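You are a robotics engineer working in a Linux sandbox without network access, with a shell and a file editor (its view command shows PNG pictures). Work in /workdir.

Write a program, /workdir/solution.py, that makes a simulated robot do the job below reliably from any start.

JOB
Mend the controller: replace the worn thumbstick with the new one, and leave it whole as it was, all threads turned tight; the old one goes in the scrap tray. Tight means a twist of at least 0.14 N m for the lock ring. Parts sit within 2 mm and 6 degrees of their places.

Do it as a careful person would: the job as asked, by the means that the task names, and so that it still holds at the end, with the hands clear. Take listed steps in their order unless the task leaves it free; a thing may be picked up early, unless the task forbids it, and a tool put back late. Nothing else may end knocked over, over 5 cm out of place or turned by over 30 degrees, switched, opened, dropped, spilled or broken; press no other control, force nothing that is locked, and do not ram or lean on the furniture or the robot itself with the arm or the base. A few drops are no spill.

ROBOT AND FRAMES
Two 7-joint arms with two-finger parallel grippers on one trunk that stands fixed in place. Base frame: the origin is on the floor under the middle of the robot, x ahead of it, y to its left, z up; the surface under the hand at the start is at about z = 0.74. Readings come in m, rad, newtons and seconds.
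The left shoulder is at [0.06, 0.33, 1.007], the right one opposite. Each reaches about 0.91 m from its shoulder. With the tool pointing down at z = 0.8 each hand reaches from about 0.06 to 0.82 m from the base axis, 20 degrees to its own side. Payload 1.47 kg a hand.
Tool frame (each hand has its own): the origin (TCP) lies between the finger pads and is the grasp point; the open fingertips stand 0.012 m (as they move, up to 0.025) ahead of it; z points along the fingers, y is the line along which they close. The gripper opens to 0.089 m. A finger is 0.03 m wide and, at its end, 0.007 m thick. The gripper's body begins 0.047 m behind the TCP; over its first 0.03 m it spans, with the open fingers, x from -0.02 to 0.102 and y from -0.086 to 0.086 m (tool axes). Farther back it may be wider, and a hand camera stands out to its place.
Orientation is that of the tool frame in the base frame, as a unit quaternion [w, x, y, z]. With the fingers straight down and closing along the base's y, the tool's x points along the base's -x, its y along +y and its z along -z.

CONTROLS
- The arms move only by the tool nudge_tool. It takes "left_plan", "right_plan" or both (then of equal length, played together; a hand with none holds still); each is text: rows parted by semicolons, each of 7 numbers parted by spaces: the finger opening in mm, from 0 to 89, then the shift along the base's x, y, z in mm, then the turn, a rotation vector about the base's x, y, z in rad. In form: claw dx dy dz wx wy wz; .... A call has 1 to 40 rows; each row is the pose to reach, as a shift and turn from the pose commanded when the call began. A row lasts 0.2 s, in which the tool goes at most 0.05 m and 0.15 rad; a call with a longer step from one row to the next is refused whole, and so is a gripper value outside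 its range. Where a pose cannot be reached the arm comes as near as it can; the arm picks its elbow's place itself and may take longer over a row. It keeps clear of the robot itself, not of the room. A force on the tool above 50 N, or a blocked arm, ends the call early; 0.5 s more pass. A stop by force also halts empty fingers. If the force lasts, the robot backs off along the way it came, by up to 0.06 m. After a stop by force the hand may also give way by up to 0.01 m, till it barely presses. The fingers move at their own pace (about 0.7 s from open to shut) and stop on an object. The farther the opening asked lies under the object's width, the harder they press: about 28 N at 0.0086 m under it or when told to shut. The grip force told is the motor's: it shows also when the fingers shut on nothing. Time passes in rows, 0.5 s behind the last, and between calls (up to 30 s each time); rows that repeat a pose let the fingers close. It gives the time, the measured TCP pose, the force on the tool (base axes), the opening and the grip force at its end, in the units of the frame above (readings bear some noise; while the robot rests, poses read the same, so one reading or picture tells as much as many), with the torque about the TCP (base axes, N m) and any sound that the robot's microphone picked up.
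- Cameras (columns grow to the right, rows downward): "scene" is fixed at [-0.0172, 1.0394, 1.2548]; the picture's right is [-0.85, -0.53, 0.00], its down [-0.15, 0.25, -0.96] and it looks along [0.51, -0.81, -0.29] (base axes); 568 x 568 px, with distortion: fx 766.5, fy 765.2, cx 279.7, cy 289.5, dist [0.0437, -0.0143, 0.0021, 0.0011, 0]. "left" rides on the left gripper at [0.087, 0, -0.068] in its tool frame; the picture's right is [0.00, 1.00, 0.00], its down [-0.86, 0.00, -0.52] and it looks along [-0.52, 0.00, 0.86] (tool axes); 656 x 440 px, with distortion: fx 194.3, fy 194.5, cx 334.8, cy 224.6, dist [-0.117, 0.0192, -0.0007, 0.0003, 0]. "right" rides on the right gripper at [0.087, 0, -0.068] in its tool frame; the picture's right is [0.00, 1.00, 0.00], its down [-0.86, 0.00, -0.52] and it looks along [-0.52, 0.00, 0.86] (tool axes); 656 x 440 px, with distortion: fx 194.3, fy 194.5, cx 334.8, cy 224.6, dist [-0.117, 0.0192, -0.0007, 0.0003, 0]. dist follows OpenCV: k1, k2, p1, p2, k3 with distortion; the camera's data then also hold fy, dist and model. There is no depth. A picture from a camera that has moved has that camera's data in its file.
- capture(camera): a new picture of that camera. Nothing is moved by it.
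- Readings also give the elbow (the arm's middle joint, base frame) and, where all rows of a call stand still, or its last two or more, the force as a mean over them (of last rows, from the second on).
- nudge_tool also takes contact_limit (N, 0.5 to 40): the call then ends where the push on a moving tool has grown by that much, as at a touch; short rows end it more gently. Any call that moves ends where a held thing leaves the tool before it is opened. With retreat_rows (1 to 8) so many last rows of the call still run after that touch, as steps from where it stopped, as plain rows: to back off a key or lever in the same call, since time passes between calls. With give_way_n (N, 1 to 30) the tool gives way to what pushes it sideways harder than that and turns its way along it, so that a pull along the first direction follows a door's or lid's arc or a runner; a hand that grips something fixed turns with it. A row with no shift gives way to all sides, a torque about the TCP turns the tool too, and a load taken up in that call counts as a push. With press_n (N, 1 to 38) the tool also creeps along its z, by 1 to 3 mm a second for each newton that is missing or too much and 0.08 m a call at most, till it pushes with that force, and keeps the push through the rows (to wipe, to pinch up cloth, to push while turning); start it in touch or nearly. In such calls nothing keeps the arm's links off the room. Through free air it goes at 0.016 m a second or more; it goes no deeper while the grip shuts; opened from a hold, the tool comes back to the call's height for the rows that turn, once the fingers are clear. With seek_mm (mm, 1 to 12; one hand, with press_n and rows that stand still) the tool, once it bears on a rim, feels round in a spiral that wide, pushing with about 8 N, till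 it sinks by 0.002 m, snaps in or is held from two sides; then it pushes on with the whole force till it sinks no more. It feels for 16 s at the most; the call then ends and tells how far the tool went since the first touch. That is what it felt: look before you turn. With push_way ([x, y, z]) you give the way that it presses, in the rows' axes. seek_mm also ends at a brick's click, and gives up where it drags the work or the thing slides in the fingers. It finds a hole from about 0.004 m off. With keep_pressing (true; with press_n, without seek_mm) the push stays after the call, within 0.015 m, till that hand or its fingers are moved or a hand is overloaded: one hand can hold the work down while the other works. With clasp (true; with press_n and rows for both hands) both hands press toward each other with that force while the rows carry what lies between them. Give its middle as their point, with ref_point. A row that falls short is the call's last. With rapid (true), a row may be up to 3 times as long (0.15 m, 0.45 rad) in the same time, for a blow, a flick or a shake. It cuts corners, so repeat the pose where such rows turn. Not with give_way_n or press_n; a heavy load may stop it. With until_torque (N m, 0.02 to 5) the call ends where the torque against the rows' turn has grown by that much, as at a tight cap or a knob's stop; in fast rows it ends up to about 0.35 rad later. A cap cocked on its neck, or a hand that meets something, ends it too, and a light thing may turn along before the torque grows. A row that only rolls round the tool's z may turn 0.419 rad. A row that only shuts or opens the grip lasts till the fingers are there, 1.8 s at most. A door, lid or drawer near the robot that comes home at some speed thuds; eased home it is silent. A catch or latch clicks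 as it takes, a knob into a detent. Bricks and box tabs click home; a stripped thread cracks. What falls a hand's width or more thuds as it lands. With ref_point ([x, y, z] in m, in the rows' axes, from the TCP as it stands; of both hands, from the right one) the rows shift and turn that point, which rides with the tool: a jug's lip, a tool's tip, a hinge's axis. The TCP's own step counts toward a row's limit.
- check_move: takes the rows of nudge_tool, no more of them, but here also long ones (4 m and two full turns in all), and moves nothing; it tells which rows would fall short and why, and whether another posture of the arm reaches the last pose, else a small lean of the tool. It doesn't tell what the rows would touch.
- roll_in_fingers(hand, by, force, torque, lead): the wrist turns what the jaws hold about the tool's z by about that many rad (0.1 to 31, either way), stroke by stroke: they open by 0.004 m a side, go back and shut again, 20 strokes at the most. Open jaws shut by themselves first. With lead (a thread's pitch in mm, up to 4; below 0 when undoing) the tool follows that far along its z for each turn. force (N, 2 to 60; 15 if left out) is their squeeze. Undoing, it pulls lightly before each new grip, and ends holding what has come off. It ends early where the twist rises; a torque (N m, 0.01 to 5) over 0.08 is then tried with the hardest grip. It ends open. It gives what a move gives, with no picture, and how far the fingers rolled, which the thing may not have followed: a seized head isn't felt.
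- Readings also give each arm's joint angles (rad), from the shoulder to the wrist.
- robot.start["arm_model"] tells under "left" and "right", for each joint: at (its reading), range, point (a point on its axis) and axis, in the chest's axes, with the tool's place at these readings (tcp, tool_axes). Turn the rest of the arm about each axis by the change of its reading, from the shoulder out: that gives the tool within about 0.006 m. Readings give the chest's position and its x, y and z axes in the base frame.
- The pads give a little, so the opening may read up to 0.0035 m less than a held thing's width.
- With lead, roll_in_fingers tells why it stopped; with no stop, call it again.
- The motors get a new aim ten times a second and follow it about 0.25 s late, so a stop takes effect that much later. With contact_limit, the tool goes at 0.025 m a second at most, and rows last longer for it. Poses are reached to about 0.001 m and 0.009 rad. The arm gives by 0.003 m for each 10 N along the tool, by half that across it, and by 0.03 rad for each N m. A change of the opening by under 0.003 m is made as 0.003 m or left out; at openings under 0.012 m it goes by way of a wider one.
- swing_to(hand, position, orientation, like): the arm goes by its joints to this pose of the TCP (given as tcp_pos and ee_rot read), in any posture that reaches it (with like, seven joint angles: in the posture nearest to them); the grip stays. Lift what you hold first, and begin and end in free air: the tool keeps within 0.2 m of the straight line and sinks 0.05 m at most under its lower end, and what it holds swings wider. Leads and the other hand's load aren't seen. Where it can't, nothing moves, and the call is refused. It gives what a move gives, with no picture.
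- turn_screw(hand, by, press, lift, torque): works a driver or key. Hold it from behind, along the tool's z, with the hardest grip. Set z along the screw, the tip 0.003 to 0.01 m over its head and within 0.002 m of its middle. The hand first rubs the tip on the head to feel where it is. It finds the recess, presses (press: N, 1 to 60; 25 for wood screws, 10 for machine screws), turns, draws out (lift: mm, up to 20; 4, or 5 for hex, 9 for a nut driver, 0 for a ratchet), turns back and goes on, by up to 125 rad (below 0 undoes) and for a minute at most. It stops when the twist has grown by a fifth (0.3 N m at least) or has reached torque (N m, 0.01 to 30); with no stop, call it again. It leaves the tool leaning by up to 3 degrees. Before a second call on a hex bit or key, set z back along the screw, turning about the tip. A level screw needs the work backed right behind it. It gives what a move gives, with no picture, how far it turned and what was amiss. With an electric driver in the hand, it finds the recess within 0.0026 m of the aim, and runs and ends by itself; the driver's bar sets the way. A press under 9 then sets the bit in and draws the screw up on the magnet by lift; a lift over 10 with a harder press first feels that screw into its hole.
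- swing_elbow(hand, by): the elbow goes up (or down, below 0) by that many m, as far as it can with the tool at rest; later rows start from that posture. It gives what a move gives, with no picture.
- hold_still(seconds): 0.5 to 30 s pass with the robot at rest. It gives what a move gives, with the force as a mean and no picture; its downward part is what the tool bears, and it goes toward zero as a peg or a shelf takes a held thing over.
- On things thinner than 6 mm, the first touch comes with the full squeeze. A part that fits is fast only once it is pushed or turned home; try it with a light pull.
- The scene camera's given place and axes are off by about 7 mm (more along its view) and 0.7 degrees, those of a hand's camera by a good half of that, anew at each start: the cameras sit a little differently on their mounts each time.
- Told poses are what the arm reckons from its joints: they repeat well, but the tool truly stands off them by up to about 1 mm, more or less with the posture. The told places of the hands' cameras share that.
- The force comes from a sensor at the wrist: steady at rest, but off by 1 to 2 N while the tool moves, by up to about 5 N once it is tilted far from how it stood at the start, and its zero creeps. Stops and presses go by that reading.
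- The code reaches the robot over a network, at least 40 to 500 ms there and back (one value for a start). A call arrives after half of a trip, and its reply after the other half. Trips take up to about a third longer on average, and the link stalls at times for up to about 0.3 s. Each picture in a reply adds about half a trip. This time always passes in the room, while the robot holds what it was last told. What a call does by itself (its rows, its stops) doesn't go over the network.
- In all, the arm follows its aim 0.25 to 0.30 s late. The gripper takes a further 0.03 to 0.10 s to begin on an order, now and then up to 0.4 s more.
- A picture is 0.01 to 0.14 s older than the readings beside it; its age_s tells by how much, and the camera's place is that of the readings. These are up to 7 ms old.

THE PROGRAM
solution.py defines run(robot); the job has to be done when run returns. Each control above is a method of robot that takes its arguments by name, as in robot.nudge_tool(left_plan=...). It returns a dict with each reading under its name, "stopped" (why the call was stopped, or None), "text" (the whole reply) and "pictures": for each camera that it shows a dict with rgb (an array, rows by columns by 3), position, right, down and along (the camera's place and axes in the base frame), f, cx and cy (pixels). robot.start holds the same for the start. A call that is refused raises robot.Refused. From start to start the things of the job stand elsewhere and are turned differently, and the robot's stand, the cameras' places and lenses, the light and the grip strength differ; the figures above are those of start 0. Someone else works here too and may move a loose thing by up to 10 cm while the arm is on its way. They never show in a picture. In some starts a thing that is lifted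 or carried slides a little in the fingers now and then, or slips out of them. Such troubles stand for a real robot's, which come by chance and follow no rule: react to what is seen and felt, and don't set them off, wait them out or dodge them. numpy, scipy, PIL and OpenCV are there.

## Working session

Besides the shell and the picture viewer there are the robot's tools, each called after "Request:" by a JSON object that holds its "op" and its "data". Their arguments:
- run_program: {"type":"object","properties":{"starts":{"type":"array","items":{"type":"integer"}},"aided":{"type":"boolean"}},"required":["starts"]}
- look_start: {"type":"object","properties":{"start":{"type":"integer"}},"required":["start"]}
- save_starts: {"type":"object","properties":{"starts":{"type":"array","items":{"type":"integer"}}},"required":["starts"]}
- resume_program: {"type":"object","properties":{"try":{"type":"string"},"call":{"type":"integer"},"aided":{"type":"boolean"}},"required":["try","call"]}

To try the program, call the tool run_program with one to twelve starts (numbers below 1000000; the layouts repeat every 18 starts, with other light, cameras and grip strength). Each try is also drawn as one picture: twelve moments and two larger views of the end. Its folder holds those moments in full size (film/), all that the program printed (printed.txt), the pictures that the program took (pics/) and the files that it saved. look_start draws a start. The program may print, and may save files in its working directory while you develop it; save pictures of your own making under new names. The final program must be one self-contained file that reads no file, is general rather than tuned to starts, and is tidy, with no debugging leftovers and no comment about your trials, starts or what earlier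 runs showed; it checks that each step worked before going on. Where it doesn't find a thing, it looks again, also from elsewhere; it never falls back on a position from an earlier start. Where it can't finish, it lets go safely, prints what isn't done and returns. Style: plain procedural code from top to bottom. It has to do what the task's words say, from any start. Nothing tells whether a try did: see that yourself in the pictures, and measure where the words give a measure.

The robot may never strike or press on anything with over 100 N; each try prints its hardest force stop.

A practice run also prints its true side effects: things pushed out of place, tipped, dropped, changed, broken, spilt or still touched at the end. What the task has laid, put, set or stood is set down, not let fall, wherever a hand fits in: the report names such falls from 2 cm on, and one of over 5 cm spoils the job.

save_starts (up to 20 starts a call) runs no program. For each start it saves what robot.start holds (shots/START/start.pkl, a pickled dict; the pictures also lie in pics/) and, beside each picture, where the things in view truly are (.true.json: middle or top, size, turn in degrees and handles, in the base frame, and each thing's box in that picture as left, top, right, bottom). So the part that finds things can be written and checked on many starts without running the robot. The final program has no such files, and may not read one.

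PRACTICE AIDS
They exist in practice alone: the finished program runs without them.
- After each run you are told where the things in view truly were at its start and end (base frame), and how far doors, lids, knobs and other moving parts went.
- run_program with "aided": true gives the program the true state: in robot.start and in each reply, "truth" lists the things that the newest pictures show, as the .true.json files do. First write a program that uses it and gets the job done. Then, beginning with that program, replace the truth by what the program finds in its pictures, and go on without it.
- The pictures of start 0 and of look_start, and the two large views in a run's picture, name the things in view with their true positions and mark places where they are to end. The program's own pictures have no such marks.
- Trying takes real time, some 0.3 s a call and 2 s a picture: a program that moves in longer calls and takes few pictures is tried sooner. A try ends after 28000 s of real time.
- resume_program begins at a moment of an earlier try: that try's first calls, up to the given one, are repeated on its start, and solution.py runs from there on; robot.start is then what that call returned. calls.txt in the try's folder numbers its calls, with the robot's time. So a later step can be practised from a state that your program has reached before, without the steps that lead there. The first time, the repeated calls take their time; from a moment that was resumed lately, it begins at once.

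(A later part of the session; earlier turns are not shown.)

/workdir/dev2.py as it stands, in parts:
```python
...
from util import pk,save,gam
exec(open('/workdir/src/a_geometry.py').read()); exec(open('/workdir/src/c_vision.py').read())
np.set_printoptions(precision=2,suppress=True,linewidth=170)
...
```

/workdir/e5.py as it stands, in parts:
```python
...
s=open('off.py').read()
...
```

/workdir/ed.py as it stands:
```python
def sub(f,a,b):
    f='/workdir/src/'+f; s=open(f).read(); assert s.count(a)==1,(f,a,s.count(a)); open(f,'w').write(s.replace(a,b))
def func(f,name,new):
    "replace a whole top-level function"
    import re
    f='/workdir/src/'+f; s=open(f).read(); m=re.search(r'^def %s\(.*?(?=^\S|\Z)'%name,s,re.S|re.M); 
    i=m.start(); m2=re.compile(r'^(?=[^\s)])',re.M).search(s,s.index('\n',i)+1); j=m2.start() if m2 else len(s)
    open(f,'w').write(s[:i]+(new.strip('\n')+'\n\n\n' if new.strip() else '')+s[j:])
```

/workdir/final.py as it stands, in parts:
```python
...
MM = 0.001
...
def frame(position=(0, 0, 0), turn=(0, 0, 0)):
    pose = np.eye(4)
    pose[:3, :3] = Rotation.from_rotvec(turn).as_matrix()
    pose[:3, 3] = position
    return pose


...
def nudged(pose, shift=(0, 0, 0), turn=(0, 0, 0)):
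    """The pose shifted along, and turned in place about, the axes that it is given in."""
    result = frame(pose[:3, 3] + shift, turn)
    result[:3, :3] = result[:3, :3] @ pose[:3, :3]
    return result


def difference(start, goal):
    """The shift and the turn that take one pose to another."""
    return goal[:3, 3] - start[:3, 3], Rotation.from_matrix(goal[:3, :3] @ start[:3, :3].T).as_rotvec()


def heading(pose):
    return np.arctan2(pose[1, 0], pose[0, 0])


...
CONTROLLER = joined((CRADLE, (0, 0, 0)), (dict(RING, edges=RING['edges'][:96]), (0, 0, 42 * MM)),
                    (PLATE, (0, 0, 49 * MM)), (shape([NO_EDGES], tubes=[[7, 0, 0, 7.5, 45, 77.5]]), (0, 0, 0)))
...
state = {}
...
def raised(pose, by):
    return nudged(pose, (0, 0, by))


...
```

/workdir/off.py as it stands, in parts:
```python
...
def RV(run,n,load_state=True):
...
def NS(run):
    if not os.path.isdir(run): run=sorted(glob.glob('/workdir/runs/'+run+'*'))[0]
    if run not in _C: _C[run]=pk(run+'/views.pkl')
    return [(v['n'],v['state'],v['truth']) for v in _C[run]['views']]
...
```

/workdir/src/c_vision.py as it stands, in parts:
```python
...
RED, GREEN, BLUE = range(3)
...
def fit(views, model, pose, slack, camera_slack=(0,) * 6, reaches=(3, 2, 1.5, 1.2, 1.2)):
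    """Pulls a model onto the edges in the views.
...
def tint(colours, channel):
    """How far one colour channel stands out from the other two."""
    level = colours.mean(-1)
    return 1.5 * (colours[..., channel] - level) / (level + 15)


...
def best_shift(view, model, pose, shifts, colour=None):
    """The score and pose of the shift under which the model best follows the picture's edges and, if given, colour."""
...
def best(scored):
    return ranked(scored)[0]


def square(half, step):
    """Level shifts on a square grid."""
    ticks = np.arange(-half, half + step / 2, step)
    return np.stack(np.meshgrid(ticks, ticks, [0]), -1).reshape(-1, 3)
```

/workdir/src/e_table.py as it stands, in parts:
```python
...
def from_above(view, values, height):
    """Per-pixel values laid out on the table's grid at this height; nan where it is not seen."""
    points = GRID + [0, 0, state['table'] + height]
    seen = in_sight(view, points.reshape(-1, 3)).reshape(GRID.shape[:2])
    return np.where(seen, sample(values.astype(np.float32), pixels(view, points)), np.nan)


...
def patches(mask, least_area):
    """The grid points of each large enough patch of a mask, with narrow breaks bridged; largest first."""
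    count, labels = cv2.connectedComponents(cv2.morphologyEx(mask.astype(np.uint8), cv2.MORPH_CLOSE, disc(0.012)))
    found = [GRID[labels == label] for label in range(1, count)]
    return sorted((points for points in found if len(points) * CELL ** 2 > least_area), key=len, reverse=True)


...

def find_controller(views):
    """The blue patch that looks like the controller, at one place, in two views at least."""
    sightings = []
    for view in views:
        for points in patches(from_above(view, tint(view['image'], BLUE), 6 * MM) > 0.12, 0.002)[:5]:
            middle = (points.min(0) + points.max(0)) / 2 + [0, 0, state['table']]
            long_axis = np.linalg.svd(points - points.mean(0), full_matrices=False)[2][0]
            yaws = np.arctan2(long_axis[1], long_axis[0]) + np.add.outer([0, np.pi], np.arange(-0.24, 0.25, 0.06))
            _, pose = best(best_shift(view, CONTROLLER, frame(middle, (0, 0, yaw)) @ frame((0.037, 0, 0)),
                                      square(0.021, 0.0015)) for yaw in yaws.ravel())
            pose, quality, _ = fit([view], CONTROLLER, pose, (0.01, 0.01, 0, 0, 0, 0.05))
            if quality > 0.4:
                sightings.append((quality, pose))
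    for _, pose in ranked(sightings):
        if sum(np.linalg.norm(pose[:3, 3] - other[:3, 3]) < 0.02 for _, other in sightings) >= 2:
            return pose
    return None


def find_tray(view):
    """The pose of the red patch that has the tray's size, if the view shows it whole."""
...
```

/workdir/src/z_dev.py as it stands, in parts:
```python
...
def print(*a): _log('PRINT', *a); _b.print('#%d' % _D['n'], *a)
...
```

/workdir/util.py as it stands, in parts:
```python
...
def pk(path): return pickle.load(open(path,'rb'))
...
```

```bash
cd /workdir && grep -n -v "fit (view#[0-9]*) " runs/022_start158/log.txt | cut -c1-200 | sed -n 18,120p; cat runs/022_start158/printed.txt | tail -5
```

```text
32:< spot_part <[ 613.7 -161.8  739.2] yaw 74.4 up 0.0> 1.0s T [0.614, -0.181, 0.756] -102.0 0 
33:> spot_part (view#8, new thumbstick)
41:< spot_part <[ 615.2 -167.3  739.2] yaw 74.4 up 0.0> 22.3s T [0.614, -0.181, 0.756] -102.0 0 
42:> spot_part (view#10, new thumbstick)
48:< spot_part <[ 615.1 -174.2  739.2] yaw 80.5 up 0.0> 4.8s T [0.614, -0.181, 0.756] -102.0 0 
52:> locate (new thumbstick)
53:  #11 t=28.9 nudge <[553.  -61.6 959.7] yaw -38.3 up 163.0> F [-0.2, 0.2, 0.0] Tz -0.01 gap 0.0889 0.0 q [ 0.7  0.3 -0.1  1.7  0.   0.8 -0. ]   
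54:  #12 t=31.0 nudge <[ 571.1 -134.   855. ] yaw -42.3 up 162.6> F [0.0, 0.1, -0.1] Tz 0.0 gap 0.0889 0.0 q [ 0.8  0.7 -0.1  1.5  0.1  0.6 -0. ]   
55:  > spot_part (view#13, new thumbstick)
62:  < spot_part <[ 616.3 -177.6  739.2] yaw 75.0 up 0.0> 6.4s T [0.614, -0.181, 0.756] -102.0 0 
63:< locate view#13 14.4s T [0.614, -0.181, 0.756] -102.0 0 
64:> free_spot (None)
65:< free_spot [637.5 195.  740. ] 0.0s  
66:> feel_table ([637.5 195.  740. ])
67:  #14 t=37.0 nudge <[ 571.  -134.   855.1] yaw -42.3 up 162.6> F [0.0, 0.1, -0.2] Tz -0.01 gap 0.0198 0.2 q [ 0.8  0.7 -0.1  1.5  0.1  0.6 -0. ]   
68:  #15 t=40.0 nudge <[637.7 194.8 855.3] yaw 2.6 up 179.7> F [0.0, 0.2, 0.1] Tz 0.0 gap 0.0198 0.0 q [ 0.5  0.5 -0.3  1.6  0.2  1.   0.2]   
69:  #16 t=44.1 nudge <[637.1 195.2 784.8] yaw 2.6 up 179.7> F [0.0, 0.3, 0.1] Tz 0.0 gap 0.0198 0.0 q [ 0.5  0.7 -0.3  1.7  0.2  0.8  0.1]   {'contact_limit': 6}
70:  #17 t=47.0 nudge <[637.6 195.1 766. ] yaw 2.6 up 179.8> F [-0.2, 0.1, 0.4] Tz 0.0 gap 0.0198 0.0 q [ 0.5  0.7 -0.3  1.7  0.2  0.8  0.1] stopped in row 12 touch   {'contact_limit': 3}
71:< feel_table None 9.0s  
72:> calibrate ()
73:  #18 t=50.9 nudge <[637.3 194.8 855.7] yaw 2.6 up 179.8> F [-0.2, 0.4, 0.0] Tz -0.01 gap 0.0198 0.0 q [ 0.5  0.5 -0.3  1.7  0.2  1.   0.2]   
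74:  #19 t=52.3 nudge <[637.2 194.8 855.6] yaw 2.6 up 179.8> F [-0.1, 0.3, 0.0] Tz -0.01 gap 0.0885 0.0 q [ 0.5  0.5 -0.3  1.7  0.2  1.   0.2]   
75:  #20 t=54.6 nudge <[562.2  53.2 931.3] yaw 2.6 up 179.9> F [0.0, 0.2, -0.1] Tz 0.0 gap 0.0885 0.0 q [ 0.7  0.4 -0.2  1.7  0.1  1.1  0.5]   
77:  #22 t=58.5 nudge <[622.7  55.7 860.3] yaw 94.3 up 179.7> F [-0.2, 0.2, 0.2] Tz 0.0 gap 0.0885 0.1 q [ 0.8  0.7 -0.5  1.5  0.3  1.1  1.9]   
79:  #24 t=62.5 nudge <[622.2  55.5 860.7] yaw 3.1 up 179.7> F [0.1, 0.3, 0.0] Tz 0.0 gap 0.0885 0.0 q [ 0.6  0.6 -0.2  1.5  0.1  1.1  0.4]   
81:  #26 t=64.4 nudge <[552.6  51.5 861. ] yaw 2.5 up 179.8> F [0.2, 0.1, 0.0] Tz 0.01 gap 0.0885 0.2 q [ 0.7  0.4 -0.2  1.8  0.1  0.9  0.5]   
83:  #28 t=68.4 nudge <[621.4 126.3 860.5] yaw -89.0 up 179.8> F [0.2, 0.1, 0.1] Tz 0.0 gap 0.0885 0.0 q [ 0.3  0.5  0.   1.6 -0.   1.  -1.2]   
85:  #30 t=70.3 nudge <[622.   55.  856.3] yaw -89.0 up 179.7> F [0.2, 0.2, 0.2] Tz 0.0 gap 0.0885 0.1 q [ 0.4  0.6  0.1  1.5 -0.   1.  -1.1]   
86:  #31 t=71.8 nudge <[622.1  55.8 850.8] yaw -89.0 up 179.7> F [0.2, 0.3, 0.1] Tz 0.0 gap 0.0885 0.0 q [ 0.4  0.6  0.1  1.5 -0.   1.  -1.1]   {'contact_limit': 6}
88:  #33 t=73.6 nudge <[622.3  55.9 855.4] yaw -89.0 up 179.7> F [-0.1, 0.0, -0.1] Tz 0.0 gap 0.0885 0.1 q [ 0.4  0.6  0.1  1.5 -0.   1.  -1.1]   
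89:  #34 t=75.2 nudge <[615.5  85.1 881.2] yaw -77.7 up 179.9> F [0.0, 0.2, 0.0] Tz 0.0 gap 0.0885 0.0 q [ 0.4  0.5  0.   1.6 -0.   1.  -0.9]   
91:< calibrate False 22.1s  
92:> calibrate ()
93:  #36 t=76.3 nudge <[615.5  85.1 881.1] yaw -77.7 up 179.9> F [0.0, 0.2, -0.1] Tz 0.0 gap 0.0885 0.1 q [ 0.4  0.5  0.   1.6 -0.   1.  -0.9]   
94:  #37 t=79.8 nudge <[562.8  52.3 930.5] yaw 2.7 up 179.7> F [0.0, 0.2, -0.1] Tz 0.01 gap 0.0885 0.0 q [ 0.6  0.4 -0.2  1.7  0.1  1.1  0.5]   
96:  #39 t=83.8 nudge <[622.1  56.3 861.2] yaw 94.3 up 179.7> F [0.0, 0.2, 0.0] Tz 0.0 gap 0.0885 0.0 q [ 0.8  0.7 -0.4  1.5  0.3  1.1  1.9]   
98:  #41 t=87.8 nudge <[622.8  55.  860.6] yaw 3.1 up 179.5> F [0.1, 0.2, 0.1] Tz -0.01 gap 0.0885 0.0 q [ 0.5  0.6 -0.1  1.4  0.1  1.1  0.5]   
100:  #43 t=89.7 nudge <[551.8  52.5 860.6] yaw 2.6 up 179.8> F [0.1, 0.2, 0.0] Tz 0.01 gap 0.0885 0.1 q [ 0.6  0.4 -0.2  1.8  0.1  0.9  0.5]   
102:  #45 t=93.7 nudge <[621.3 125.3 860.9] yaw -89.1 up 179.6> F [0.0, 0.1, 0.1] Tz 0.01 gap 0.0885 0.1 q [ 0.3  0.5  0.1  1.6 -0.1  1.  -1.2]   
104:  #47 t=95.6 nudge <[622.1  55.9 856.2] yaw -88.9 up 179.7> F [-0.2, 0.1, 0.2] Tz 0.0 gap 0.0885 0.0 q [ 0.4  0.6  0.1  1.5 -0.1  1.  -1.1]   
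105:  #48 t=97.1 nudge <[622.4  56.  851.1] yaw -88.9 up 179.7> F [-0.1, 0.2, 0.2] Tz 0.01 gap 0.0885 0.0 q [ 0.4  0.6  0.1  1.5 -0.1  1.  -1.1]   {'contact_limit': 6}
107:  #50 t=98.8 nudge <[622.6  55.7 855.3] yaw -88.9 up 179.7> F [0.0, 0.1, 0.0] Tz -0.01 gap 0.0885 0.2 q [ 0.4  0.6  0.1  1.5 -0.1  1.  -1.1]   
108:  #51 t=100.5 nudge <[616.3  85.  880.9] yaw -77.8 up 179.8> F [-0.1, 0.0, 0.0] Tz -0.01 gap 0.0885 0.1 q [ 0.4  0.5  0.1  1.6 -0.1  1.  -0.9]   
110:< calibrate False 19.2s  
111:PRINT Stopped: the controller could not be measured. Not done: take off the lock ring, take off the face plate, take off the dust collar, scrap the worn thumbstick, put in the new thumbstick, put 
112:#53 t=102.6 nudge <[615.6  84.9 981. ] yaw -77.8 up 179.8> F [0.0, 0.1, 0.0] Tz 0.0 gap 0.0885 0.1 q [ 0.3  0.5  0.1  1.4 -0.   1.3 -0.9]   
113:END new thumbstick [0.614, -0.181, 0.756] -102.0 0
114:END face plate [0.625, 0.04, 0.798] -90.0 0
115:END lock ring [0.625, 0.04, 0.788] -90.0 0
116:END worn thumbstick [0.632, 0.04, 0.8] -90.0 0
117:END scrap tray [0.465, -0.114, 0.753] -113.0 0
118:END leaflet [0.913, -0.04, 0.873] -93.0 0
119:END dust collar [0.632, 0.04, 0.799] -90.0 0
#52 Stopped: the controller could not be measured. Not done: take off the lock ring, take off the face plate, take off the dust collar, scrap the worn thumbstick, put in the new thumbstick, put in the dust collar, put in the face plate, screw on the lock ring.
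```

```bash
cd /workdir && sed -n 72,110p runs/022_start158/log.txt | grep "fit" | cut -c1-200; cat off.py
```

```text
  fit (view#21) <[621.   43.5 729.7] yaw 0.4 up 0.0> q=0.77 [ -1.35  -1.12 -11.06] [ 0.    0.   -2.31] 
  fit (view#23) <[623.7  35.7 729.1] yaw 0.2 up 0.0> q=0.73 [  0.39  -9.92 -11.73] [ 0.    0.   -2.54] 
  fit (view#25) <[625.2  44.7 735.1] yaw 1.6 up 0.0> q=0.34 [-3.14 -1.95 -5.71] [ 0.    0.   -1.07] 
  fit (view#27) <[621.2  45.2 735.1] yaw 2.2 up 0.0> q=0.28 [-1.15 -1.43 -5.68] [ 0.    0.   -0.48] 
  fit (view#29) <[628.5  47.7 738. ] yaw 2.3 up 0.0> q=0.29 [ 0.17  0.11 -2.81] [ 0.    0.   -0.42] 
  fit (view#32) <[628.2  43.2 733.9] yaw 1.0 up 0.0> q=0.30 [-0.15  3.57 -6.89] [ 0.    0.   -1.72] 
  fit (view#35) <[627.1  46.6 729.4] yaw 0.3 up 0.0> q=0.73 [ -1.26   3.   -11.4 ] [ 0.    0.   -2.35] 
  fit (view#38) <[621.   43.8 730.1] yaw 0.4 up 0.0> q=0.78 [ -1.32  -0.86 -10.67] [ 0.    0.   -2.29] 
  fit (view#40) <[623.8  35.9 728.9] yaw 0.2 up 0.0> q=0.73 [  0.46  -9.78 -11.89] [ 0.   0.  -2.5] 
  fit (view#42) <[621.7  43.8 730.7] yaw 0.5 up 0.0> q=0.49 [ -6.68  -2.87 -10.12] [ 0.    0.   -2.17] 
  fit (view#44) <[621.4  46.1 738.9] yaw 3.3 up 0.0> q=0.24 [-0.91 -0.49 -1.93] [0.   0.   0.58] 
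  fit (view#46) <[628.3  47.6 737.7] yaw 2.3 up 0.0> q=0.29 [-0.01 -0.06 -3.1 ] [ 0.    0.   -0.41] 
  fit (view#49) <[628.4  42.2 735. ] yaw 0.8 up 0.0> q=0.30 [-0.92  2.59 -5.8 ] [ 0.    0.   -1.88] 
  fit (view#52) <[627.   46.6 729.4] yaw 0.4 up 0.0> q=0.72 [ -1.38   3.01 -11.45] [ 0.    0.   -2.34] 
"offline access to the dev runs"
import glob,json,os,pickle,time,util,sys
from util import pk,save,gam
for _f in sorted(glob.glob('/workdir/src/[a-f]_*.py')): exec(open(_f).read())
np.set_printoptions(precision=2,suppress=True,linewidth=170)
_C={}
def RV(run,n,load_state=True):
    if not os.path.isdir(run): run=sorted(glob.glob('/workdir/runs/'+run+'*'))[0]
    if run not in _C: _C[run]=pk(run+'/views.pkl')
    d=_C[run]; v=next(v for v in d['views'] if v['n']==n)
    fs=sorted(glob.glob(run+'/pics/*_left.png'),key=lambda f:int(os.path.basename(f).split('_')[0]))[-len(d['views']):]
    rgb=cv2.imread(fs[[x['n'] for x in d['views']].index(n)])[...,::-1].copy()
    out={'lens':dict(v['lens'],rgb=rgb),'camera':v['camera'],'tool':v['tool'],'gap':v['gap'],'image':cv2.GaussianBlur((rgb*v['state'].get('colour_gain',1)).astype(np.float32),(0,0),0.7),'truth':v['truth'],'n':n,'state':v['state'],'run':run}
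    out['ambient']=cv2.medianBlur(np.clip(out['image'].mean(2),0,255).astype(np.uint8),71).astype(np.float32)
    if load_state: state.clear(); state.update(pickle.loads(pickle.dumps(v['state']))); state['surroundings']=d['surroundings']; state.setdefault('seated',set())
    return out
def NS(run):
    if not os.path.isdir(run): run=sorted(glob.glob('/workdir/runs/'+run+'*'))[0]
    if run not in _C: _C[run]=pk(run+'/views.pkl')
    return [(v['n'],v['state'],v['truth']) for v in _C[run]['views']]
def draw(v,shp,pose,half=20,n=400,dots=True,text=''):
    uv=pixels(v,apply(pose,visible_edges(v,shp,pose)[:,:3])); al=pixels(v,apply(pose,shp['edges'][:,:3]))
    c=np.round((al.max(0)+al.min(0))/2).astype(int); half=max(half,int((al.max(0)-al.min(0)).max()/2)+6); k=n/(2*half)
    M=np.array([[k,0,-(c[0]-half)*k],[0,k,-(c[1]-half)*k]],float)
    im=gam(cv2.warpAffine(v['lens']['rgb'],M,(n,n),flags=cv2.INTER_CUBIC),0.7).copy()
    if dots:
      for p in uv@M[:,:2].T+M[:,2]: cv2.circle(im,(int(p[0]*16),int(p[1]*16)),16,(255,0,255),-1,cv2.LINE_AA,4)
    cv2.putText(im,text or '#%d'%v['n'],(4,14),0,0.45,(255,255,0),1,cv2.LINE_AA)
    return im
def sheet(name,ims,n=4):
    ims=list(ims); ims=ims+[ims[0]*0]*(-len(ims)%n); save(name,np.vstack([np.hstack(ims[i:i+n]) for i in range(0,len(ims),n)]))
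def fm(x): return '<%s yaw %.1f up %.1f>' % (np.round(x[:3, 3] * 1000, 1), np.degrees(heading(x)), np.degrees(np.arccos(np.clip(x[2, 2], -1, 1))))
```

```bash
cd /workdir && grep -h "fit (view#[0-9]*, view#[0-9]*, view#[0-9]*, view#[0-9]*, view" runs/0{1[2-9],2}*/log.txt | sed 's/.*q=/q=/' | awk '{print $1}' | sort | uniq -c | head -40; cat > t40.py <<'EOF'
from off import *
rows=[]
for run in sorted(glob.glob('runs/0[12]*')):
    if not os.path.exists(run+'/views.pkl'): continue
    try: d=pk(run+'/views.pkl')
    except Exception: continue
    c=d['views'][-1]['state'].get('camera_correction')
    if c is None: continue
    rows.append((run[5:],*(c[:3,3]*1000),*np.degrees(Rotation.from_matrix(c[:3,:3]).as_rotvec()),d['views'][-1]['state']['table']*1000))
seen={}
for r in rows: seen[r[0].split('_')[1]]=r
a=np.array([r[1:] for r in seen.values()])
print(len(a),a.mean(0),a.std(0)); print(a.min(0),a.max(0))
EOF
python t40.py
```

```text
      1 q=0.61
      1 q=0.63
      1 q=0.64
      2 q=0.65
      1 q=0.66
      6 q=0.67
      8 q=0.68
     13 q=0.69
     20 q=0.70
     17 q=0.71
     12 q=0.72
      7 q=0.73
73 [ -0.14  -0.16  -0.19  -0.15   0.09   0.04 740.12] [2.39 2.3  4.82 0.26 0.24 0.25 0.56]
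[ -4.56  -6.77 -10.26  -0.68  -0.45  -0.52 739.1 ] [  4.46   6.06  10.94   0.55   0.94   0.69 742.6 ]
```

```bash
cd /workdir && cp -r src tmp/src_v3a && cat ed.py && cat > e41.py <<'EOF'
from ed import *
sub('src/c_vision.py','''def square(half, step):
    """Level shifts on a square grid."""
    ticks = np.arange(-half, half + step / 2, step)
    return np.stack(np.meshgrid(ticks, ticks, [0]), -1).reshape(-1, 3)
''','''def square(half, step, levels=(0,)):
    """Shifts on a square grid, at each of these levels."""
    ticks = np.arange(-half, half + step / 2, step)
    return np.stack(np.meshgrid(ticks, ticks, levels), -1).reshape(-1, 3)
''')
func('src/e_table.py','find_controller','''def match_controller(view, guesses):
    """The controller's pose near one of the guesses, as a camera that sits a little off sees it, and its quality."""
    coarse, fine = square(0.024, 0.002, (-0.012, 0, 0.012)), square(0.006, MM, np.arange(-4, 5) * 3 * MM)
    _, pose = best(best_shift(view, CONTROLLER, guess, coarse) for guess in guesses)
    _, pose = best(best_shift(view, CONTROLLER, nudged(pose, turn=(0, 0, yaw)), fine) for yaw in (-0.03, 0, 0.03))
    return fit([view], CONTROLLER, pose, (0.01, 0.01, 0.01, 0, 0, 0.05))[:2]


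def find_controller(views):
    """The blue patch that looks like the controller, at one place, in two views at least."""
    sightings = []
    for view in views:
        for points in patches(from_above(view, tint(view['image'], BLUE), 6 * MM) > 0.12, 0.002)[:5]:
            middle = (points.min(0) + points.max(0)) / 2 + [0, 0, state['table']]
            long_axis = np.linalg.svd(points - points.mean(0), full_matrices=False)[2][0]
            yaws = np.arctan2(long_axis[1], long_axis[0]) + np.add.outer([0, np.pi], np.arange(-0.24, 0.25, 0.06))
            pose, quality = match_controller(view, [frame(middle, (0, 0, yaw)) @ frame((0.037, 0, 0))
                                                    for yaw in yaws.ravel()])
            if quality > 0.45:
                sightings.append(raised(pose, state['table'] - pose[2, 3]))
    for pose in sightings:
        agreeing = [other[:3, 3] for other in sightings if np.linalg.norm(pose[:3, 3] - other[:3, 3]) < 0.025]
        if len(agreeing) >= 2:
            return frame(np.mean(agreeing, 0), (0, 0, heading(pose)))
    return None
''')
EOF
python e41.py; cat > t41.py <<'EOF'
from off import *
import multiprocessing as mp
def one(run):
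    rng=np.random.default_rng(abs(hash(run))%9999)
    ns=NS(run); true=ns[-1][1]['camera_correction']; C=ns[-1][1].get('controller')
    if np.allclose(true,np.eye(4)): true=None
    pre=[n for n,s,t in ns if np.allclose(s['camera_correction'],np.eye(4))]
    surv=[n for n,s,t in ns if 'controller' not in s][1:]
    cal=pre[-7:]
    out=[]
    for k in range(2):
        err=frame(rng.normal(size=3)*[3,3,2]*np.float64(MM)+[0,0,(-1)**k*0.015],rng.normal(size=3)*0.007) if true is not None else np.eye(4)
        def V(n):
            v=RV(run,n); 
            if true is not None: v['camera']=v['camera']@true@err
            return v
        vs=[V(n) for n in surv]; state['table']=0.74
        t=time.time()
        import off
        qs=[]
        _m=off.match_controller
        def m(v,g):
            r=_m(v,g); qs.append(round(r[1],2)); return r
        off.match_controller=m
        r=off.find_controller(vs); off.match_controller=_m
        t=time.time()-t
        if r is None: out.append((run,k,'NONE',qs)); continue
        d=difference(C,r)
        q2=[round(match_controller(V(n),[r])[1],2) for n in cal]
        out.append((run[5:],k,d[0][:2]*1000,round(np.degrees(d[1][2]),1),sorted(qs)[::-1][:6],q2,round(t), [find_tray(v) is not None for v in vs]))
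    return out
if __name__=='__main__':
    runs=[r for r in sorted(glob.glob('runs/02*')) if os.path.exists(r+'/pics') and os.path.exists(r+'/views.pkl')]
    with mp.Pool(4) as p:
        for o in p.imap(one,runs):
            for l in o: print(*l)
EOF
nproc; OMP_NUM_THREADS=1 timeout 550 python t41.py
```

```text
def sub(f,a,b):
    f='/workdir/src/'+f; s=open(f).read(); assert s.count(a)==1,(f,a,s.count(a)); open(f,'w').write(s.replace(a,b))
def func(f,name,new):
    "replace a whole top-level function"
    import re
    f='/workdir/src/'+f; s=open(f).read(); m=re.search(r'^def %s\(.*?(?=^\S|\Z)'%name,s,re.S|re.M); 
    i=m.start(); m2=re.compile(r'^(?=[^\s)])',re.M).search(s,s.index('\n',i)+1); j=m2.start() if m2 else len(s)
    open(f,'w').write(s[:i]+(new.strip('\n')+'\n\n\n' if new.strip() else '')+s[j:])
2Traceback (most recent call last):
  File "/workdir/e41.py", line 2, in <module>
    sub('src/c_vision.py','''def square(half, step):
    ~~~^^^^^^^^^^^^^^^^^^^^^^^^^^^^^^^^^^^^^^^^^^^^^
        """Level shifts on a square grid."""
        ^^^^^^^^^^^^^^^^^^^^^^^^^^^^^^^^^^^^
    ...<5 lines>...
        return np.stack(np.meshgrid(ticks, ticks, levels), -1).reshape(-1, 3)
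        ^^^^^^^^^^^^^^^^^^^^^^^^^^^^^^^^^^^^^^^^^^^^^^^^^^^^^^^^^^^^^^^^^^^^^
    ''')
    ^^^^
  File "/workdir/ed.py", line 2, in sub
    f='/workdir/src/'+f; s=open(f).read(); assert s.count(a)==1,(f,a,s.count(a)); open(f,'w').write(s.replace(a,b))
                           ~~~~^^^
FileNotFoundError: [Errno 2] No such file or directory: '/workdir/src/src/c_vision.py'
multiprocessing.pool.RemoteTraceback: 
"""
Traceback (most recent call last):
  File "/workdir/t41.py", line 21, in one
    _m=off.match_controller
       ^^^^^^^^^^^^^^^^^^^^
AttributeError: module 'off' has no attribute 'match_controller'. Did you mean: 'find_controller'?
"""

The above exception was the direct cause of the following exception:

Traceback (most recent call last):
  File "/workdir/t41.py", line 35, in <module>
    for o in p.imap(one,runs):
             ~~~~~~^^^^^^^^^^
AttributeError: module 'off' has no attribute 'match_controller'
```

```bash
cd /workdir && sed -i "s#'src/#'#g" e41.py && python e41.py && sed -i 's/mp.Pool(4)/mp.Pool(2)/' t41.py && OMP_NUM_THREADS=1 timeout 570 python t41.py
```

```text
020_start141 0 [-1.23  2.35] 0.5 [0.83, 0.79, 0.76, 0.35, 0.28, 0.28] [0.81, 0.64, 0.76, 0.72, 0.72, 0.69, 0.67] 4 [True, True, True]
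020_start141 1 [ 0.99 -2.7 ] 0.4 [0.8, 0.73, 0.58, 0.39, 0.38, 0.33] [0.75, 0.61, 0.7, 0.63, 0.66, 0.65, 0.65] 4 [False, True, True]
020_start142 0 [-5.93  1.97] 1.0 [0.8, 0.65, 0.42, 0.31, 0.25, 0.18] [0.76, 0.66, 0.73, 0.73, 0.69, 0.64, 0.63] 3 [True, True, True]
020_start142 1 [7.39 1.27] 0.8 [0.79, 0.79, 0.74, 0.27, 0.26, 0.2] [0.74, 0.59, 0.67, 0.67, 0.6, 0.55, 0.54] 3 [False, True, True]
020_start143 0 [-2.82 -3.49] 0.6 [0.82, 0.76, 0.49, 0.42, 0.36, 0.26] [0.74, 0.63, 0.74, 0.69, 0.62, 0.61, 0.63] 3 [False, True, True]
020_start143 1 [-3.09 -3.79] 0.7 [0.78, 0.72, 0.46, 0.4, 0.38, 0.2] [0.7, 0.67, 0.7, 0.62, 0.57, 0.61, 0.59] 3 [False, True, True]
020_start144 0 [0.34 1.05] 0.1 [0.73, 0.71, 0.59, 0.49, 0.43, 0.32] [0.74, 0.63, 0.69, 0.67, 0.68, 0.64, 0.64] 4 [True, True, True]
020_start144 1 [3.28 0.37] 0.9 [0.7, 0.7, 0.45, 0.36, 0.24, 0.23] [0.73, 0.6, 0.68, 0.65, 0.65, 0.64, 0.65] 3 [False, True, True]
020_start145 0 [-9.32  1.04] -0.3 [0.83, 0.79, 0.76, 0.76, 0.45, 0.37] [0.73, 0.64, 0.69, 0.6, 0.63, 0.62, 0.63] 4 [True, True, True]
020_start145 1 [7.77 1.88] -0.4 [0.78, 0.71, 0.39, 0.33, 0.28, 0.28] [0.73, 0.65, 0.69, 0.64, 0.63, 0.59, 0.58] 4 [False, True, True]
020_start146 0 [-5.18  5.24] -0.1 [0.81, 0.8, 0.77, 0.24, 0.12] [0.76, 0.67, 0.77, 0.69, 0.68, 0.68, 0.65] 3 [True, True, True]
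020_start146 1 [ 2.5  -3.96] -0.2 [0.79, 0.78, 0.73, 0.24, 0.2] [0.65, 0.56, 0.64, 0.55, 0.59, 0.64, 0.62] 3 [False, True, True]
020_start147 0 [-0.4   1.15] -1.0 [0.79, 0.75, 0.73, 0.36, 0.28, 0.28] [0.64, 0.63, 0.65, 0.59, 0.66, 0.64, 0.62] 3 [True, True, True]
020_start147 1 [ 7.51 -6.52] -0.5 [0.81, 0.77, 0.73, 0.46, 0.29, 0.27] [0.6, 0.58, 0.6, 0.55, 0.6, 0.55, 0.57] 3 [False, True, True]
020_start148 0 [-3.09  4.5 ] 0.1 [0.72, 0.7, 0.67, 0.35, 0.24, 0.22] [0.7, 0.61, 0.64, 0.65, 0.62, 0.59, 0.58] 6 [True, True, True]
020_start148 1 [ 7.   -3.87] 0.4 [0.7, 0.68, 0.35, 0.3, 0.26, 0.26] [0.65, 0.53, 0.57, 0.56, 0.61, 0.58, 0.6] 5 [False, True, True]
020_start149 0 [-0.39 -5.95] -0.1 [0.85, 0.76, 0.74, 0.34, 0.31, 0.24] [0.77, 0.66, 0.74, 0.68, 0.7, 0.7, 0.68] 4 [False, True, True]
020_start149 1 [ 1.88 -2.11] 0.9 [0.83, 0.74, 0.73, 0.54, 0.31, 0.29] [0.76, 0.66, 0.74, 0.65, 0.66, 0.69, 0.66] 4 [False, False, True]
020_start150 0 [-8.26 -1.9 ] 1.0 [0.74, 0.74, 0.7, 0.58, 0.29, 0.19] [0.64, 0.54, 0.59, 0.54, 0.57, 0.57, 0.59] 3 [True, True, True]
020_start150 1 [ 5.69 -1.98] -0.6 [0.76, 0.73, 0.69, 0.49, 0.34, 0.26] [0.62, 0.6, 0.59, 0.53, 0.58, 0.59, 0.61] 3 [False, True, True]
020_start151 0 [-7.41 -0.2 ] -0.6 [0.84, 0.81, 0.76, 0.28, 0.26] [0.77, 0.65, 0.69, 0.67, 0.68, 0.65, 0.71] 2 [True, True, True]
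020_start151 1 [ 3.34 -1.12] -0.3 [0.84, 0.81, 0.76, 0.32, 0.27] [0.8, 0.66, 0.71, 0.7, 0.69, 0.66, 0.71] 2 [False, True, True]
020_start152 0 [1.62 4.43] -0.2 [0.84, 0.76, 0.75, 0.74, 0.27] [0.76, 0.66, 0.73, 0.66, 0.66, 0.65, 0.62] 3 [True, True, True]
020_start152 1 [ 4.63 -0.43] -0.3 [0.85, 0.77, 0.75, 0.3, 0.24] [0.76, 0.7, 0.76, 0.7, 0.71, 0.69, 0.67] 3 [False, True, True]
021_start127 0 [0.3  0.69] -0.7 [0.8, 0.79, 0.79, 0.54, 0.44, 0.32] [0.77, 0.71, 0.78, 0.75, 0.76, 0.68, 0.67] 4 [True, True, True]
021_start127 1 [ 8.74 -2.09] -0.4 [0.74, 0.71, 0.39, 0.29, 0.28, 0.27] [0.65, 0.63, 0.64, 0.58, 0.61, 0.6, 0.54] 4 [False, True, True]
021_start136 0 [-3.29 -0.57] 0.7 [0.85, 0.8, 0.47, 0.29] [0.78, 0.61, 0.75, 0.72, 0.73, 0.7, 0.67] 2 [True, True, True]
021_start136 1 [-0.45 -0.63] 0.2 [0.84, 0.79, 0.36, 0.31] [0.77, 0.63, 0.75, 0.68, 0.72, 0.7, 0.69] 2 [False, True, True]
021_start137 0 [-0.04  3.5 ] -0.5 [0.78, 0.74, 0.74, 0.41, 0.27, 0.23] [0.78, 0.62, 0.74, 0.7, 0.72, 0.67, 0.67] 4 [True, True, True]
021_start137 1 [6.97 0.9 ] -0.4 [0.74, 0.7, 0.42, 0.29, 0.25, 0.24] [0.72, 0.6, 0.68, 0.65, 0.67, 0.65, 0.63] 4 [False, True, True]
021_start153 0 [-5.39  2.43] -0.1 [0.79, 0.75, 0.63, 0.29, 0.27, 0.26] [0.69, 0.54, 0.6, 0.57, 0.68, 0.67, 0.67] 3 [False, True, True]
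021_start153 1 [ 1.72 -1.6 ] 0.1 [0.81, 0.8, 0.68, 0.36, 0.26, 0.26] [0.79, 0.64, 0.74, 0.71, 0.7, 0.69, 0.67] 3 [False, False, True]
021_start154 0 [-0.87  4.39] 0.6 [0.81, 0.8, 0.46, 0.28] [0.7, 0.64, 0.69, 0.64, 0.67, 0.62, 0.63] 2 [False, True, True]
021_start154 1 [ 2.6  -0.02] 0.3 [0.84, 0.82, 0.36, 0.25] [0.77, 0.69, 0.77, 0.72, 0.74, 0.7, 0.67] 2 [False, True, True]
021_start155 0 [-2.64  1.44] -0.0 [0.81, 0.75, 0.73, 0.44, 0.31, 0.25] [0.75, 0.63, 0.7, 0.68, 0.68, 0.66, 0.67] 3 [False, True, True]
021_start155 1 [-0.99 -8.58] -0.5 [0.8, 0.74, 0.43, 0.42, 0.3, 0.25] [0.69, 0.6, 0.62, 0.6, 0.61, 0.61, 0.62] 4 [False, False, True]
021_start156 0 [-5.6  -0.37] -0.6 [0.74, 0.74, 0.69, 0.41, 0.16] [0.73, 0.68, 0.71, 0.62, 0.66, 0.65, 0.64] 2 [True, True, True]
021_start156 1 [ 2.46 -5.75] 0.2 [0.79, 0.72, 0.69, 0.29, 0.2] [0.66, 0.65, 0.66, 0.61, 0.63, 0.58, 0.6] 2 [False, True, True]
021_start157 0 [-8.11 -6.34] 0.1 [0.79, 0.7, 0.61, 0.6, 0.42, 0.23] [0.59, 0.56, 0.53, 0.53, 0.57, 0.57, 0.52] 5 [True, True, True]
021_start157 1 [9.63 3.99] -0.4 [0.79, 0.74, 0.39, 0.38, 0.26, 0.25] [0.69, 0.56, 0.67, 0.64, 0.59, 0.6, 0.55] 4 [False, True, True]
022_start136 0 [-5.74 -3.3 ] -0.0 [0.82, 0.79, 0.37, 0.29] [0.72, 0.59, 0.66, 0.63, 0.66, 0.65, 0.65] 2 [False, True, True]
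022_start136 1 [8.44 1.37] 0.1 [0.81, 0.78, 0.36, 0.3, 0.13] [0.71, 0.54, 0.66, 0.6, 0.59, 0.59, 0.56] 2 [False, True, True]
022_start137 0 [-7.23 -4.97] 0.4 [0.79, 0.74, 0.73, 0.43, 0.29, 0.27] [0.76, 0.61, 0.73, 0.66, 0.7, 0.67, 0.67] 4 [True, True, True]
022_start137 1 [0.28 6.35] -0.5 [0.79, 0.73, 0.38, 0.29, 0.25, 0.22] [0.74, 0.61, 0.69, 0.64, 0.67, 0.63, 0.66] 4 [False, False, True]
022_start155 0 [ 4.79 -0.82] -0.1 [0.8, 0.74, 0.45, 0.3, 0.28, 0.28] [0.78, 0.69, 0.75, 0.7, 0.72, 0.7, 0.7] 3 [False, True, True]
022_start155 1 [3.55 3.64] 0.1 [0.83, 0.76, 0.45, 0.28, 0.24, 0.21] [0.8, 0.68, 0.78, 0.73, 0.71, 0.69, 0.68] 4 [False, True, True]
022_start158 0 [  3.11 -11.53] -2.4 [0.84, 0.79, 0.79, 0.79, 0.42, 0.28] [0.77, 0.73, 0.78, 0.73, 0.75, 0.67, 0.72] 4 [True, True, True]
022_start158 1 [  3.11 -11.53] -2.4 [0.84, 0.79, 0.79, 0.79, 0.42, 0.28] [0.77, 0.73, 0.78, 0.73, 0.75, 0.67, 0.72] 4 [True, True, True]
022_start159 0 [-9.52  5.55] 0.4 [0.8, 0.8, 0.77, 0.32, 0.23, 0.2] [0.76, 0.64, 0.74, 0.69, 0.67, 0.64, 0.66] 3 [True, True, True]
022_start159 1 [ 6.14 -4.05] -0.4 [0.81, 0.79, 0.74, 0.26, 0.26, 0.18] [0.72, 0.6, 0.69, 0.65, 0.65, 0.61, 0.64] 3 [False, True, True]
022_start160 0 [-7.21  7.08] 0.0 [0.82, 0.81, 0.75, 0.75, 0.3, 0.28] [0.74, 0.66, 0.7, 0.65, 0.71, 0.65, 0.68] 6 [True, True, True]
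022_start160 1 [ 1.19 -3.65] 0.1 [0.82, 0.81, 0.75, 0.35, 0.26, 0.23] [0.75, 0.68, 0.71, 0.66, 0.73, 0.66, 0.68] 4 [False, True, True]
022_start161 0 [-4.26  2.29] -0.7 [0.82, 0.78, 0.77, 0.53, 0.35, 0.31] [0.71, 0.65, 0.68, 0.65, 0.72, 0.7, 0.66] 4 [False, True, True, False, True]
022_start161 1 [ 0.19 -3.98] 0.8 [0.78, 0.77, 0.72, 0.51, 0.37, 0.3] [0.67, 0.53, 0.61, 0.56, 0.58, 0.65, 0.62] 5 [False, True, True, False, False]
022_start162 0 [ 0.95 -3.16] -0.3 [0.81, 0.79, 0.77, 0.77, 0.38, 0.33] [0.75, 0.65, 0.75, 0.69, 0.76, 0.67, 0.68] 3 [True, True, True]
022_start162 1 [ 4.96 -0.63] 0.5 [0.82, 0.8, 0.78, 0.31, 0.24, 0.22] [0.77, 0.66, 0.78, 0.72, 0.74, 0.67, 0.68] 3 [False, True, True]
```

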